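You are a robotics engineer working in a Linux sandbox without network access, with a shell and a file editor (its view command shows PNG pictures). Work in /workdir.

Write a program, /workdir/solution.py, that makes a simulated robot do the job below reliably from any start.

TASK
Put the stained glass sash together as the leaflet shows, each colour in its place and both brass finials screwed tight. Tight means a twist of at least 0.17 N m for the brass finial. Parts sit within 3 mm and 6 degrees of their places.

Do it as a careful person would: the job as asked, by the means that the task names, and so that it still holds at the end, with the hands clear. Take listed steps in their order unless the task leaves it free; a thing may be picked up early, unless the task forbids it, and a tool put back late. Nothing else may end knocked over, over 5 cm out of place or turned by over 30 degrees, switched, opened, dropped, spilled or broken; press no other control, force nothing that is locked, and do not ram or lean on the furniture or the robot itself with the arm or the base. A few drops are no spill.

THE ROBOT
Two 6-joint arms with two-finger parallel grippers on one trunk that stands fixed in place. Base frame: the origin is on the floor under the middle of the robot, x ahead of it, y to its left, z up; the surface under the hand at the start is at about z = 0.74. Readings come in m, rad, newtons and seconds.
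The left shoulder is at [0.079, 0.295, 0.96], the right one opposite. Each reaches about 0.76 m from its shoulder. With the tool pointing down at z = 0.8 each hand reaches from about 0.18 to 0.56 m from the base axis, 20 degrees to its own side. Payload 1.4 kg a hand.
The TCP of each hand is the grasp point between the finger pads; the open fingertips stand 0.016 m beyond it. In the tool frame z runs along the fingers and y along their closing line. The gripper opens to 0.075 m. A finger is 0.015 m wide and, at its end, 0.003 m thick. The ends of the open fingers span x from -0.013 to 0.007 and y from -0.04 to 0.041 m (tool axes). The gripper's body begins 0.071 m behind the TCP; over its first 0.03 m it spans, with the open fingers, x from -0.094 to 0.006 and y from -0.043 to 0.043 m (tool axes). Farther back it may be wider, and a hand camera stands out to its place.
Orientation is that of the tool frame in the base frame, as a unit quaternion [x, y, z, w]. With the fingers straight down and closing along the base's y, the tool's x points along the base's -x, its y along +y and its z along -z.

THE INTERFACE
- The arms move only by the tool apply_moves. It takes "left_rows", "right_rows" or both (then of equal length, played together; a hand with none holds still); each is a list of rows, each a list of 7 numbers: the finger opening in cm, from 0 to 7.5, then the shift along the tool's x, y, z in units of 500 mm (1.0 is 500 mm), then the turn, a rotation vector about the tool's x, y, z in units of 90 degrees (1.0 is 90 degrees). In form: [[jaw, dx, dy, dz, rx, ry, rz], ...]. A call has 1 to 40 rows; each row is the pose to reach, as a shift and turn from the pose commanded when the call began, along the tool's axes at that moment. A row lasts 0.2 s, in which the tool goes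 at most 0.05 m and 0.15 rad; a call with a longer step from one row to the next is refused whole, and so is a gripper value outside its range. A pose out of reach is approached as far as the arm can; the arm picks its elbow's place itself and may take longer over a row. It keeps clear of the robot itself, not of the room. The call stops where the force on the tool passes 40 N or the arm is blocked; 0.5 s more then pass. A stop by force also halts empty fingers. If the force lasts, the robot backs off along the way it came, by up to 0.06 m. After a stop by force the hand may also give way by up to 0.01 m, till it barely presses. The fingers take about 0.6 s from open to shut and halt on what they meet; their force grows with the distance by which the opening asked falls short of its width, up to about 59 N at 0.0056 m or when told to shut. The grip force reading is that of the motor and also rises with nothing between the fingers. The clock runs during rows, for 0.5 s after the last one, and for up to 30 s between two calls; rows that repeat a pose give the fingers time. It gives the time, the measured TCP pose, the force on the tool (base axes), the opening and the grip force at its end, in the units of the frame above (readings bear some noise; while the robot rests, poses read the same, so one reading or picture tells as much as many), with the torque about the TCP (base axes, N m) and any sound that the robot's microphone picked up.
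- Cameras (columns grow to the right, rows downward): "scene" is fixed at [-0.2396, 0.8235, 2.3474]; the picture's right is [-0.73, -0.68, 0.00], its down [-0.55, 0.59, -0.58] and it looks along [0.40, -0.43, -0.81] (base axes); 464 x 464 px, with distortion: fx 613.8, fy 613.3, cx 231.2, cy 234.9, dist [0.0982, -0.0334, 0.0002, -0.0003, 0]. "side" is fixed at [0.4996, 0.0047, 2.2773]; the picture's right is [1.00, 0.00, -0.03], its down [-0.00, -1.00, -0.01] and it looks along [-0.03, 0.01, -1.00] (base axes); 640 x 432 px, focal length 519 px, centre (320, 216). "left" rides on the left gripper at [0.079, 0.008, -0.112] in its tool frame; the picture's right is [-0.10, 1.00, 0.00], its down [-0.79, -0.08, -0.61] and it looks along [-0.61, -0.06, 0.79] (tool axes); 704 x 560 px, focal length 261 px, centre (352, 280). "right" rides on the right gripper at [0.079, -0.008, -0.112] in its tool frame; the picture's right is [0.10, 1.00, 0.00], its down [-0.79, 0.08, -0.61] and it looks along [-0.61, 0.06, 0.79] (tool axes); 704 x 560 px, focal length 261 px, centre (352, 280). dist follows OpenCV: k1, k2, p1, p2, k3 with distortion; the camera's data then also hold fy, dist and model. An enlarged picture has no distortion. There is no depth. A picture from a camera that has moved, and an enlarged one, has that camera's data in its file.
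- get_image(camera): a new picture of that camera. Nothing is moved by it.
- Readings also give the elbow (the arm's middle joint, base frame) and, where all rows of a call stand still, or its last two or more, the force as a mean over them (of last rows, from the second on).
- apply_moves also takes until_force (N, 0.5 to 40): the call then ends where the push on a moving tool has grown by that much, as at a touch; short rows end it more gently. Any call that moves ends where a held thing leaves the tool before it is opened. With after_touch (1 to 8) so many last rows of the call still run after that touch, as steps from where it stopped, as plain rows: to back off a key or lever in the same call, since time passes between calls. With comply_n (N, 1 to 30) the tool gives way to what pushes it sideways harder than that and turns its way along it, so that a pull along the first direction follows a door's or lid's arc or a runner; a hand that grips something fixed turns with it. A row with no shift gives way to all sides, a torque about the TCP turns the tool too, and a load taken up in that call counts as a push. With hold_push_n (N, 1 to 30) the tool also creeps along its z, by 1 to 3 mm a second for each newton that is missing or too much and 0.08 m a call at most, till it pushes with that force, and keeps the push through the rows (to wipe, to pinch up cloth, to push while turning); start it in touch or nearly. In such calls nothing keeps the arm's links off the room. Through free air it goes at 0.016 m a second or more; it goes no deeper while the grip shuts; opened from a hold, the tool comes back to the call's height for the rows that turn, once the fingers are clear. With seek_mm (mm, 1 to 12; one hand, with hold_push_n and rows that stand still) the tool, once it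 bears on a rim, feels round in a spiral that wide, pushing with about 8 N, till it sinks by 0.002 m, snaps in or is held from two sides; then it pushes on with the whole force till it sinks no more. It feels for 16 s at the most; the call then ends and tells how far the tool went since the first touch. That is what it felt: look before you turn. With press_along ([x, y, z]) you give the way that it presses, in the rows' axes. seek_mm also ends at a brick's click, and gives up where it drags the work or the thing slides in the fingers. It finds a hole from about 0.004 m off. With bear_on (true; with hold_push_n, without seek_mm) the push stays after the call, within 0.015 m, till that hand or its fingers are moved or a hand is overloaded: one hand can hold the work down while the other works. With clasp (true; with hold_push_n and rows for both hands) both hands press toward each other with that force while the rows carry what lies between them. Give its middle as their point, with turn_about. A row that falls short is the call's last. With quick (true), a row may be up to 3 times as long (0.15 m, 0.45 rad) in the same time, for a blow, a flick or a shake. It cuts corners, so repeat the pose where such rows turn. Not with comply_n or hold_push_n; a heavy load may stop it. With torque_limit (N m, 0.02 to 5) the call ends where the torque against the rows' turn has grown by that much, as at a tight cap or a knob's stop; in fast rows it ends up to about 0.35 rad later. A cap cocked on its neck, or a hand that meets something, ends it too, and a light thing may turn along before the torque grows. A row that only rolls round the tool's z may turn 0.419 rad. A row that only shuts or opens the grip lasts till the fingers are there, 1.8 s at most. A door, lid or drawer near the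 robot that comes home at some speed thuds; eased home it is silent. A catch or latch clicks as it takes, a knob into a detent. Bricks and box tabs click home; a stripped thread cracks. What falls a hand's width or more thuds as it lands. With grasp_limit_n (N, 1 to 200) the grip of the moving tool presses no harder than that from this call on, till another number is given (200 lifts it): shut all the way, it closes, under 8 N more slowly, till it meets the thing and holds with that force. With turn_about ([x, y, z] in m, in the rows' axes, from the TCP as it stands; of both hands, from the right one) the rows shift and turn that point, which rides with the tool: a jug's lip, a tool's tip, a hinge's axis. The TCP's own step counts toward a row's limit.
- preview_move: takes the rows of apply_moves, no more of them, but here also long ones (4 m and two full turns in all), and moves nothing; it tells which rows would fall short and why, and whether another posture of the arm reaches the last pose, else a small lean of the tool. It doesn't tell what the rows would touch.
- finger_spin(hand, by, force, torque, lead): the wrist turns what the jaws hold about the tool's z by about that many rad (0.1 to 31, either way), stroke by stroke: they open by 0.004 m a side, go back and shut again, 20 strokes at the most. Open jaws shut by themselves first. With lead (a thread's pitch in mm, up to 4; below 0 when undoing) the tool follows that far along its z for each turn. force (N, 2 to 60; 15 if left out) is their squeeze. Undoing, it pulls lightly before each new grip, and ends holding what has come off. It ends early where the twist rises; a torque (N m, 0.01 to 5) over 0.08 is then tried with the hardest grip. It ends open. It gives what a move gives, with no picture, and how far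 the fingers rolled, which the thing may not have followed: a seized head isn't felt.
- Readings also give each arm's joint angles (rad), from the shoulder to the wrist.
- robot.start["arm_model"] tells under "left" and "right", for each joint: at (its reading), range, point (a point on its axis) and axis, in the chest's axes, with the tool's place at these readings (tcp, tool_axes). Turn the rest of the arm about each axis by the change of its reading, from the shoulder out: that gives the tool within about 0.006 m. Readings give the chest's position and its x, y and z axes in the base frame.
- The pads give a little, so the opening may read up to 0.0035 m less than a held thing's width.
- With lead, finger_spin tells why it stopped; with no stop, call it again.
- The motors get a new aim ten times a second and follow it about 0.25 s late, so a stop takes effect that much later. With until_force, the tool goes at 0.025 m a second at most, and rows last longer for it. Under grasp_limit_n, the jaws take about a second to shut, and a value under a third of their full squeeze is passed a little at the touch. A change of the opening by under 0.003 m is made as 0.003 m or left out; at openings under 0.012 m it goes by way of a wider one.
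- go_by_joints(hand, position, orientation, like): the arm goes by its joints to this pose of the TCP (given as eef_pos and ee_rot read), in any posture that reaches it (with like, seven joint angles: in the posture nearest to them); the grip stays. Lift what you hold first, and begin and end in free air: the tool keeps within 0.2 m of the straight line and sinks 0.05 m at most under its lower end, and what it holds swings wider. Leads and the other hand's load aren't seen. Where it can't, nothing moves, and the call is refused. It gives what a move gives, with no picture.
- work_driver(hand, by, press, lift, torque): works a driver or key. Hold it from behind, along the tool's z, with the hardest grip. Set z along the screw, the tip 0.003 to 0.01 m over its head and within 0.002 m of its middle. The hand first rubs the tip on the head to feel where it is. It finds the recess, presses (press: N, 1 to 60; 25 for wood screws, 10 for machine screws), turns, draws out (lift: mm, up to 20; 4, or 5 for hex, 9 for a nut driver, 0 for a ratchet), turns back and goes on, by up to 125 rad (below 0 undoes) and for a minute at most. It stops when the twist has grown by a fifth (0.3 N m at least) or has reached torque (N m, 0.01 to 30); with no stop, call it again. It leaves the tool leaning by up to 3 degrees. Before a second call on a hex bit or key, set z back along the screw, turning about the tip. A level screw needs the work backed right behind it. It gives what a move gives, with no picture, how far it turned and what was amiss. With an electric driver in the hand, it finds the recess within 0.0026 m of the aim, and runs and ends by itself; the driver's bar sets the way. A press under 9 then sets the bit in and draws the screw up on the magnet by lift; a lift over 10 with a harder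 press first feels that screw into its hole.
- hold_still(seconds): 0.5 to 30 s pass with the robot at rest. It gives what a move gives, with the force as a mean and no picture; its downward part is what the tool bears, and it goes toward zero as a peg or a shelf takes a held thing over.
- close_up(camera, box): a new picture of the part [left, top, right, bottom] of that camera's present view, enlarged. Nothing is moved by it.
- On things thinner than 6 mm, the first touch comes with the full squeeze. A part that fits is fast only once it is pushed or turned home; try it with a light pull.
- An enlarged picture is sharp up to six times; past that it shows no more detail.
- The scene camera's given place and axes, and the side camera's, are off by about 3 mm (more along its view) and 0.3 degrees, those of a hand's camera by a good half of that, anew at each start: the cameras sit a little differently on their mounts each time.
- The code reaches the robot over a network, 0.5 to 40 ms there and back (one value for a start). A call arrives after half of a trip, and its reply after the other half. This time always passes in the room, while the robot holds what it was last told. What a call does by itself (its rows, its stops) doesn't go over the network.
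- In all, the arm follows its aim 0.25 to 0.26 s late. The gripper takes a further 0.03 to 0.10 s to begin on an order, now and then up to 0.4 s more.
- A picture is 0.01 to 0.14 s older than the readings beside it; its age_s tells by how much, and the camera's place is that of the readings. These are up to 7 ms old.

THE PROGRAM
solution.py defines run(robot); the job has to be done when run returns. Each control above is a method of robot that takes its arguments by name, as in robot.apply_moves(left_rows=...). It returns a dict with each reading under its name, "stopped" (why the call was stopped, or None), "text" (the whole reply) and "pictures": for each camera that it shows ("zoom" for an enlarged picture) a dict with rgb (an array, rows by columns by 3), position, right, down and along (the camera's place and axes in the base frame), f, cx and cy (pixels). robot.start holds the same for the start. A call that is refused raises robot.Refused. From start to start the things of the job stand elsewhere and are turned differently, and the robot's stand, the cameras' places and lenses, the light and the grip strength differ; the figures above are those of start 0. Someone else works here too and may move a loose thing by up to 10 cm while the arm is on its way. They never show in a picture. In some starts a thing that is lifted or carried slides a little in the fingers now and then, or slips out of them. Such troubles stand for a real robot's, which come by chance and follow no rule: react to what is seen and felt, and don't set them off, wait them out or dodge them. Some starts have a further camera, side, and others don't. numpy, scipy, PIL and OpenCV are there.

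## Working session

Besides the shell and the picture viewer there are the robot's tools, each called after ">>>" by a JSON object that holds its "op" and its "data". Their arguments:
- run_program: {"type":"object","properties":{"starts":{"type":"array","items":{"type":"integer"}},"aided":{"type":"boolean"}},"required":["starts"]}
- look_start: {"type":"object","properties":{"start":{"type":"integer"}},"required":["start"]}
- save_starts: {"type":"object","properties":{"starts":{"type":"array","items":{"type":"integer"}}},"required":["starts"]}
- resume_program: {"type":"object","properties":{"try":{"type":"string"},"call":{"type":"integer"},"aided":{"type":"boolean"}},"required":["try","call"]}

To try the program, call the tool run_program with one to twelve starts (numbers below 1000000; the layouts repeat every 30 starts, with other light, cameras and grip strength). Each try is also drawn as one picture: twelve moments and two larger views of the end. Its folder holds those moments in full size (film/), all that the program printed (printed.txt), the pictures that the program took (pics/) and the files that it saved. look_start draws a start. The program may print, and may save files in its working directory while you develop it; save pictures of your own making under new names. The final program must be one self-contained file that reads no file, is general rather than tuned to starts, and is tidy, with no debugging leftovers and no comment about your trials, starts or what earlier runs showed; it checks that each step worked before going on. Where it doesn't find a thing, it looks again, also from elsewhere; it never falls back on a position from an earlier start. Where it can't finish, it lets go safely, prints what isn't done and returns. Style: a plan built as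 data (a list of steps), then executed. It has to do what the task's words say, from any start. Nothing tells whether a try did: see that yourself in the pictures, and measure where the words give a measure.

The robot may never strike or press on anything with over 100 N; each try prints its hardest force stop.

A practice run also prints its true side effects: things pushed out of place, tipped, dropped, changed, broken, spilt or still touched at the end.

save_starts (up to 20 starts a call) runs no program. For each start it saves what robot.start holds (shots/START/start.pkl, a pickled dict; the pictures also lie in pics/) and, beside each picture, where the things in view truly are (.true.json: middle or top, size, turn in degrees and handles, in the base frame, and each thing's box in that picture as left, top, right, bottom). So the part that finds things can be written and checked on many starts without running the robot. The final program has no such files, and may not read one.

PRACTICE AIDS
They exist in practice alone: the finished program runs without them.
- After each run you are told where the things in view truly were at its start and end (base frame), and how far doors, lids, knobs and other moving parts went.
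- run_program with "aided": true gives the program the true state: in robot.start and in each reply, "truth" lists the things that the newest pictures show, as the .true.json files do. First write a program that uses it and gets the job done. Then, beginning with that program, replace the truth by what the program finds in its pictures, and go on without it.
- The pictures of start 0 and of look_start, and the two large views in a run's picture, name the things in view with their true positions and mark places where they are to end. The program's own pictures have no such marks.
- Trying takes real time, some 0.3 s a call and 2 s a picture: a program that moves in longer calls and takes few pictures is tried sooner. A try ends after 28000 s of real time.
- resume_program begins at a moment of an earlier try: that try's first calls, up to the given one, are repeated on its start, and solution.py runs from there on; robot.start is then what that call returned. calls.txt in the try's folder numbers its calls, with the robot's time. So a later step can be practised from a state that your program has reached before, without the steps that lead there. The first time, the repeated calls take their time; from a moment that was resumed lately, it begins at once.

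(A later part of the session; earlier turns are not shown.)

View /tmp/m.png

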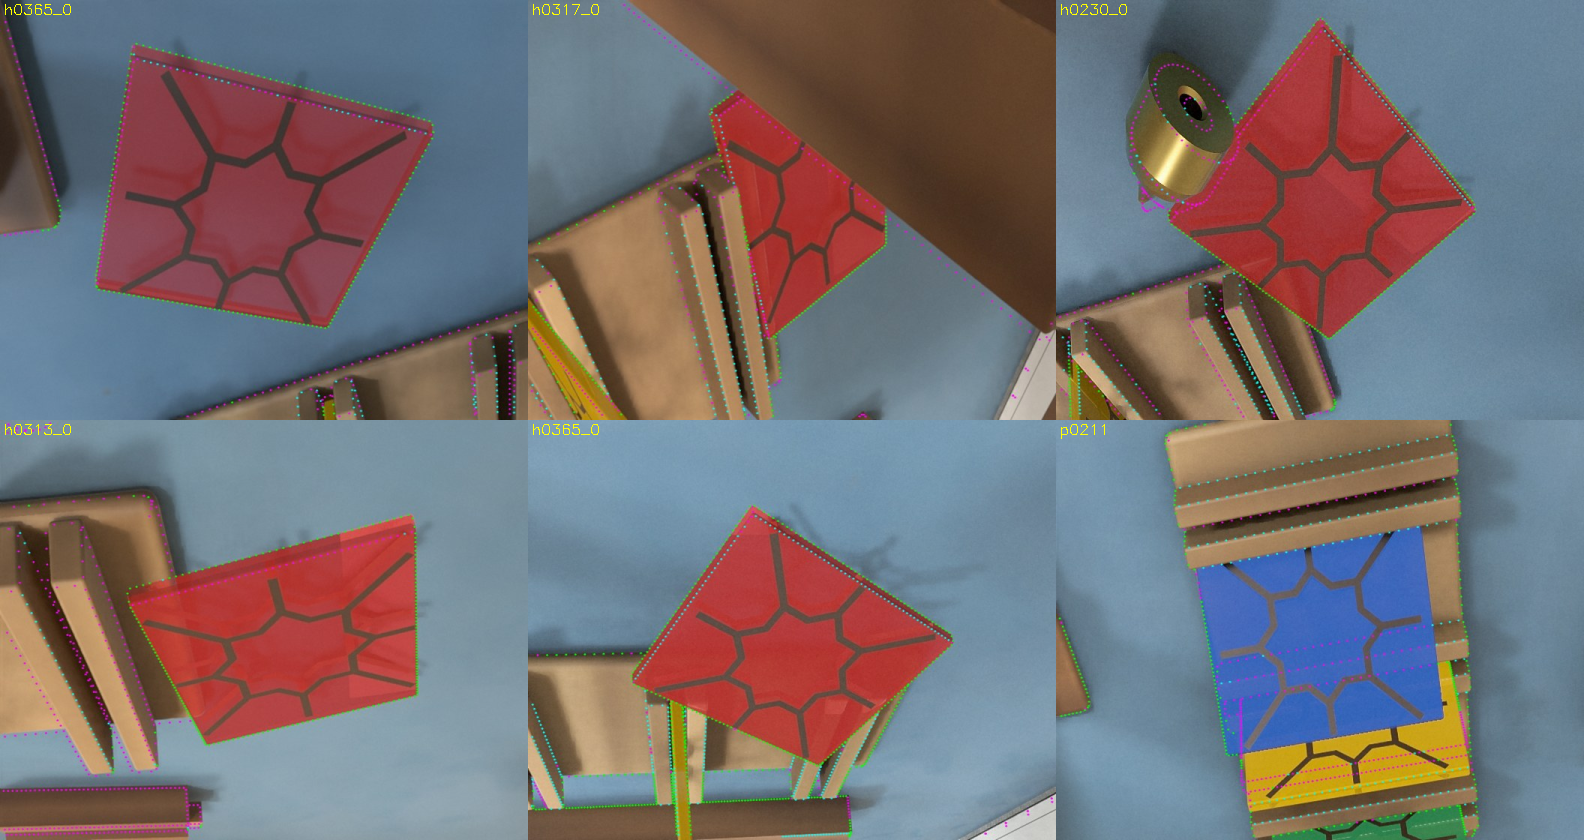

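```bash
cd /workdir; cat src/f_search.py
```

```text
# ---------------------------------------------------------------------------------------------------------------------
# Searching. Pixels are sorted by their hue, as log(red / green) and log(blue / green) less those of the table; a group of
# parts is then tried at many poses against the pixels that no known body explains.

HUES = np.array([[TABLE, 0, 0], [TABLE, 0.08, -0.07], [PAPER, 0.22, -0.14], [PAPER, 0.34, -0.27], [WOOD, 0.52, -0.46],
                 [WOOD, 0.66, -0.62], [BRASS, 0.18, -0.4], [BRASS, 0.22, -0.6], [BRASS, 0.38, -0.66], [BRASS, 0.5, -0.98],
                 [YELLOW, 0.53, -1.35], [RED, 1.35, -0.2], [GREEN, -0.6, -0.65], [BLUE, -0.15, 0.45]])
FINIAL_LYING = shift([-7.5 * MM, 0, 12.3 * MM]) @ turn(Y, np.pi / 2)
FINIAL_NOSE_DOWN = shift([-6.9 * MM, 0, 17 * MM]) @ turn(Y, 113 * DEG)
RESTS = {"finial": [FINIAL_LYING, FINIAL_NOSE_DOWN, np.eye(4)],
         "cross bar": [np.eye(4), shift([0, 7 * MM, 10 * MM]) @ turn(X, np.pi / 2)],
         "head rail": [np.eye(4), shift([0, 10 * MM, 15 * MM]) @ turn(X, np.pi / 2)],
         "upright": [shift([-85 * MM, 0, 10 * MM]) @ turn(Y, np.pi / 2), shift([0, 85 * MM, 12 * MM]) @ turn(X, np.pi / 2)],
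         **{colour + " pane": [shift([0, 32 * MM, 2 * MM]) @ turn(X, np.pi / 2)] for colour in GLASS}}
CONTENTS = {"rack": [("blue pane", shift([0, k * RACK_PITCH * MM, 6 * MM])) for k in (-1, 0, 1)],
            "block": [("upright", shift([0, s * 35 * MM, 6 * MM])) for s in (-1, 1)]}
Sighting = namedtuple("Sighting", "eye rays depths evidence")
SPOTS = grid(np.arange(0.1, 1.2, 0.01), np.arange(-1, 1, 0.01), [TABLE_Z]).reshape(110, 200, 3)


def rest_of(kind, T):
    """The way of lying or standing that is nearest to a pose."""
    rest = max(RESTS.get(kind, [np.eye(4)]), key=lambda rest: abs(rest[2, :3] @ T[2, :3]))
    return turn(X, np.pi * (rest[2, :3] @ T[2, :3] < 0)) @ rest


def at_rest(kind, T):
    """The pose in which a body comes to rest on the table when it is let go at T."""
    rest = rest_of(kind, T)
    T = T @ inverse(rest)
    yaw = np.arctan2(T[1, 0] - T[0, 1], T[0, 0] + T[1, 1])
    T = shift([*T[:2, 3], 0]) @ turn(Z, yaw % np.pi if kind == "frame" else yaw) @ rest
    return shift((TABLE_Z - apply(T, SHAPES[kind].vertices)[:, 2].min()) * Z) @ T


def log_colours(view):
    logs = np.log(cv2.blur(view.rgb, (3, 3)) + np.float32(8))
    return logs - logs[..., [1]] * [1, 0, 1]


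def at_points(view, image, points, outside):
    """What an image of a view holds at points of the room."""
    pixels, depths = view.project(points)
    column, row = np.moveaxis(np.clip(np.rint(pixels), 0, view.size - 1).astype(int), -1, 0)
    return np.where(view.shows(pixels, depths), image[row, column], outside)


def table_colour(view):
    points = grid(np.arange(0.3, 0.6, 0.01), np.arange(-0.5, 0.5, 0.01), [TABLE_Z])
    colours = np.column_stack([at_points(view, channel, points, np.nan) for channel in np.moveaxis(log_colours(view), -1, 0)])
    colours = colours[~np.isnan(colours[:, 0])]
    return np.median(colours[np.argsort(colours[:, 0] - colours[:, 2])[:len(colours) // 2]], axis=0)


def materials_in(view):
    """The material of each pixel. What is grey and dark may be the robot, and so may hide anything."""
    colours = log_colours(view) - view.camera.table_colour
    labels = HUES[cdist(colours[..., ::2].reshape(-1, 2), HUES[:, 1:]).argmin(axis=1), 0].astype(np.uint8).reshape(colours.shape[:2])
    return np.where((labels == PAPER) & (colours[..., 1] < 0.15), np.uint8(UNKNOWN), labels)


def silhouette(view, parts):
    """The pixels that some solids, each with its pose, cover."""
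    covered = np.zeros(view.size[::-1], np.uint8)
    for solids, T in parts:
        for hull in solids.hulls:
            pixels, depths = view.project(apply(T, hull.points))
            if depths.min() > 0.03:
                cv2.fillConvexPoly(covered, cv2.convexHull(np.rint(pixels).astype(np.int32)), 1)
    return covered


def unexplained(view, labels, scene):
    """The materials of the pixels, with those of the known parts blanked out; glass before a wooden part stays."""
    poses, size = scene.poses(scene.all("leaflet")), 2 * int(view.f / 130) + 1
    for wooden, kept in ((True, [TABLE, *GLASS.values()]), (False, [TABLE])):
        covered = silhouette(view, [(body.shape.rough, T) for body, T in poses.items() if (body.shape.material == WOOD) == wooden])
        labels = np.where((cv2.dilate(covered, np.ones((size, size))) > 0) & ~np.isin(labels, kept), np.uint8(UNKNOWN), labels)
    return labels


def stray_patch(scene, view, labels, material):
    """The pixels of the largest patch of a material that shows over the table where no known body has it."""
    marks = unexplained(view, labels, scene) == material
    marks &= silhouette(view, [(stand.shape, stand.pose()) for stand in scene.all("leaflet")]) == 0
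    pixels = np.argwhere(marks)[:, ::-1]
    rays, eye = view.rays(pixels), view.camera.pose()[:3, 3]
    marks[marks] = scene.inside_table(eye + rays * (TABLE_Z - eye[2]) / np.minimum(rays[:, 2:], -1e-6)) > 0.01
    _, pieces, sizes, _ = cv2.connectedComponentsWithStats(cv2.morphologyEx(np.uint8(marks), cv2.MORPH_CLOSE, np.ones((5, 5))))
    return np.argwhere(pieces == 1 + np.argmax([*sizes[1:, -1], 0]))[:, ::-1]


def box_hits(poses, box, origin, rays):
    """Where each ray enters a box at each of many poses, as a multiple of the ray; infinite where it misses."""
    t = np.float32(box[[0, -1], None, None] - apply(inverse(poses), [origin])).swapaxes(2, 3) / np.float32(rays @ poses[:, :3, :3]).swapaxes(1, 2)
    enter, leave = np.minimum(*t).max(axis=1), np.maximum(*t).min(axis=1)
    return np.where(enter < leave, enter, np.inf)


def sighting(scene, view, labels, material, pixels):
    """Rays in and round some pixels of a view: how far each gets, and how much it speaks for an unknown part in its way."""
    border = 0.3 * np.ptp(pixels, axis=0).max() + 10
    pixels = grid(*np.linspace(*np.clip([pixels.min(axis=0) - border, pixels.max(axis=0) + border], 0, view.size - 1), 44).T)
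    rays, seen = view.rays(pixels), labels[tuple(np.rint(pixels).astype(int).T[::-1])]
    depths, known = scene.cast(view.camera, rays)
    evidence = np.select([seen == UNKNOWN, seen == material], [0.0, known != material], -1.0)
    return Sighting(view.camera.pose()[:3, 3], rays, depths, evidence / max(np.sum(evidence > 0), 40))


def covering_pose(scene, sightings, shape, random):
    """For a part that may stand or lean anyhow: the pose, bred from random ones, that best bears out these sightings, lies low
    and doesn't pass through anything; and its score, 1 at best."""
    def scores(poses):
        points = apply(poses, np.vstack([shape.skin, shape.inner]) - shape.centre)
        overlap = -np.minimum(gaps(points, 0, standing), points[..., 2].min(axis=1) - TABLE_Z).clip(max=0)
        covered = [(box_hits(poses, shape.box - shape.centre, seen.eye, seen.rays) < seen.depths) @ seen.evidence for seen in sightings]
        return np.mean(covered, axis=0) - 30 * overlap - 1.5 * (poses[:, 2, 3] - TABLE_Z)

    standing, (eye, rays, _, evidence) = scene.poses(), sightings[0]
    sights = random.choice(rays[evidence == evidence.max()], (2, 3000)).mean(axis=0)
    poses = shift(eye + sights * (TABLE_Z + random.uniform(0, 0.07, (3000, 1)) - eye[2]) / sights[:, 2:])
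    poses[:, :3, :3] = Rotation.from_quat(random.normal(size=(3000, 4))).as_matrix()
    for spread in np.geomspace(0.012, 0.001, 14):
        poses = poses[np.argsort(-scores(poses))]
        marks = np.column_stack([poses[:, :3, 3], shape.radius * np.abs(poses[:, :3, :3]).reshape(-1, 9)])
        best = poses[np.sort(np.unique(np.round(marks / (0.008 + spread)), axis=0, return_index=True)[1])[:40]]
        poses, noise = np.tile(best, (12, 1, 1)), spread * random.normal(size=(2, 12 * len(best), 3)) * random.uniform(size=(12 * len(best), 1))
        poses[len(best):, :3, 3] += noise[0, len(best):]
        poses[len(best):, :3, :3] = Rotation.from_rotvec(1.5 * noise[1, len(best):] / shape.radius).as_matrix() @ poses[len(best):, :3, :3]
    return best[0] @ shift(-shape.centre), scores(best[:1])[0]


def look_alikes(kind, T):
    """The poses that fill about the same box as T and can be told apart by their edges; of equal ones, the one right way up."""
    centre, flips = shift(SHAPES[kind].centre), np.array([np.eye(4), *[turn(axis, np.pi) for axis in (X, Y, Z)]])
    if kind == "upright":
        return [T @ centre @ flip @ roll @ inverse(centre) for flip in flips[:2] for roll in turn(Z, [0, np.pi / 2])]
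    return [max(T @ centre @ flips @ inverse(centre), key=lambda T: T[2, 1] + T[2, 2])]


def largest_patch(marks):
    """The spots of SPOTS that make up the largest solid patch of the marked ones."""
    _, pieces, sizes, _ = cv2.connectedComponentsWithStats(cv2.morphologyEx(np.uint8(marks), cv2.MORPH_OPEN, np.ones((4, 4))))
    return SPOTS[pieces == 1 + np.argmax([*sizes[1:, -1], 0])]


class Template:
    """Points in a body at rest and in those it carries, which should show their materials, and points round it, which shouldn't."""

    def __init__(self, group, rest):
        self.group, self.rest, self.material = group, rest, group[0].shape.material
        parts = [(body.shape, rest @ inverse(group[0].pose()) @ body.pose()) for body in group]
        self.inner = [(shape.material, apply(T, shape.inner)) for shape, T in parts]
        self.corners = np.vstack([apply(T, shape.box) for shape, T in parts])
        foot = bounding_box(self.corners[:8])[[0, 2, 6, 4]] * [1, 1, 0]
        self.radius = np.linalg.norm(np.ptp(foot, axis=0)) / 2
        foot += np.sign(foot - foot.mean(axis=0)) * 0.014
        self.ring = np.vstack([along(a, b, self.radius / 3) for a, b in zip(foot, np.roll(foot, 1, axis=0))])

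    def scores(self, view, maps, spots, yaws):
        """How well the pixels bear out each pose, by spot and yaw; 1 at best."""
        def mean(material, points):
            turned = apply(turn(Z, yaws), points)
            return np.vstack([at_points(view, maps[material], some[:, None, None] + turned, 0).mean(axis=-1)
                              for some in np.array_split(spots, 1 + len(spots) * turned.size // 1000000)])

        inside = np.mean([mean(material, points) for material, points in self.inner], axis=0)
        return (inside - 0.7 * mean(PAPER, self.ring)) * np.minimum(1, mean(TABLE, self.ring) / 0.4)

    def search(self, scene, view, labels):
        """The best few poses on the table, each with its score."""
        labels = unexplained(view, labels, scene)
        maps = {TABLE: labels == TABLE, PAPER: np.isin(labels, (self.material, PAPER))}
        for material, _ in self.inner:
            matching = np.isin(labels, [BRASS, *GLASS.values()] if material in GLASS.values() else material)
            maps[material] = cv2.GaussianBlur(np.where(matching, 1, -1.0 * np.isin(labels, (TABLE, PAPER))), (0, 0), 1)
        step, size = max(self.radius / 14, 4 * MM), int(view.f * self.radius) | 1
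        spots, yaws = grid(np.arange(0.15, 0.95, step), np.arange(-0.8, 0.8, step), [TABLE_Z]), np.arange(0, 2 * np.pi, step / self.radius)
        near = np.min([cv2.dilate(np.uint8(maps[material] > 0.3), np.ones((size, size))) for material in (self.material, TABLE)], axis=0)
        spots = spots[(at_points(view, near, spots + 0.01 * Z, 0) > 0) & (scene.inside_table(spots) > self.radius ** 2 * 2)]
        spots = spots[gaps(spots[:, None], 0, {stand: stand.pose() for stand in scene.all("leaflet")}) > 6 * MM]
        scores = self.scores(view, maps, spots, yaws) if len(spots) else np.zeros(1)
        found = []
        while len(found) < 4 and scores.max() > 0.1:
            k, j = np.unravel_index(scores.argmax(), scores.shape)
            fine_spots, fine_yaws = spots[k] + step / 3 * grid(range(-3, 4), range(-3, 4), [0]), yaws[j] + np.linspace(-1, 1, 7) * step / self.radius
            fine = self.scores(view, maps, fine_spots, fine_yaws)
            best = np.unravel_index(fine.argmax(), fine.shape)
            found.append((fine[best], shift(fine_spots[best[0]]) @ turn(Z, fine_yaws[best[1]])))
            scores[np.linalg.norm(spots - spots[k], axis=1) < max(0.025, self.radius / 4)] = 0
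        return found

    def refined(self, scene, view, labels, T):
        """For a small part in a close view, the pose near T whose silhouette covers most of what isn't table."""
        labels = unexplained(view, labels, scene)
        evidence = np.select([labels == self.material, labels == TABLE], [1, -1], 0.1).astype(np.float32)
        shape, best = self.group[0].shape, (0, T)
        for P in T @ turn(Z, np.arange(0, 360, 10) * DEG):
            drawn = silhouette(view, [(shape, P @ self.rest)])
            x, y, w, h = cv2.boundingRect(drawn)
            if drawn.any():
                _, score, _, (left, top) = cv2.minMaxLoc(cv2.matchTemplate(evidence, np.float32(drawn[y:y + h, x:x + w]), cv2.TM_CCORR))
                rays = view.rays(view.project(P[None, :3, 3])[0] + [[0, 0], [left - x, top - y]])
                way = np.diff(rays / rays[:, 2:] * (TABLE_Z - view.camera.pose()[2, 3]), axis=0)[0]
                if score > best[0] and np.linalg.norm(way) < 0.03:
                    best = score, shift(way) @ P
        return best[1]


def glass_of(view, labels, T):
    """The kind of the pane that stands at T."""
    seen = at_points(view, labels, apply(T, grid(np.linspace(-0.03, 0.03, 15), [0], np.linspace(0.04, 0.06, 6))), UNKNOWN)
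    return max(GLASS, key=lambda colour: np.sum(seen == GLASS[colour])) + " pane"
```

```bash
cd /workdir; wc -l src/*.py; ls runs | tail -20
```

```text
   156 src/a_geometry.py
   175 src/b_shapes.py
   261 src/c_model.py
   223 src/d_arm.py
   189 src/e_scene.py
   215 src/f_search.py
    85 src/g_grasps.py
   179 src/h_hands.py
   462 src/i_plan.py
   148 src/j_survey.py
   277 src/k_work.py
   181 src/l_main.py
  2551 total
035_start309
035_start311
035_start314
035_start315
035_start318
035_start322
035_start325
035_start329
036_start135
036_start263
036_start266
036_start271
036_start273
036_start274
036_start280
036_start287
036_start331
036_start336
036_start343
036_start347
```

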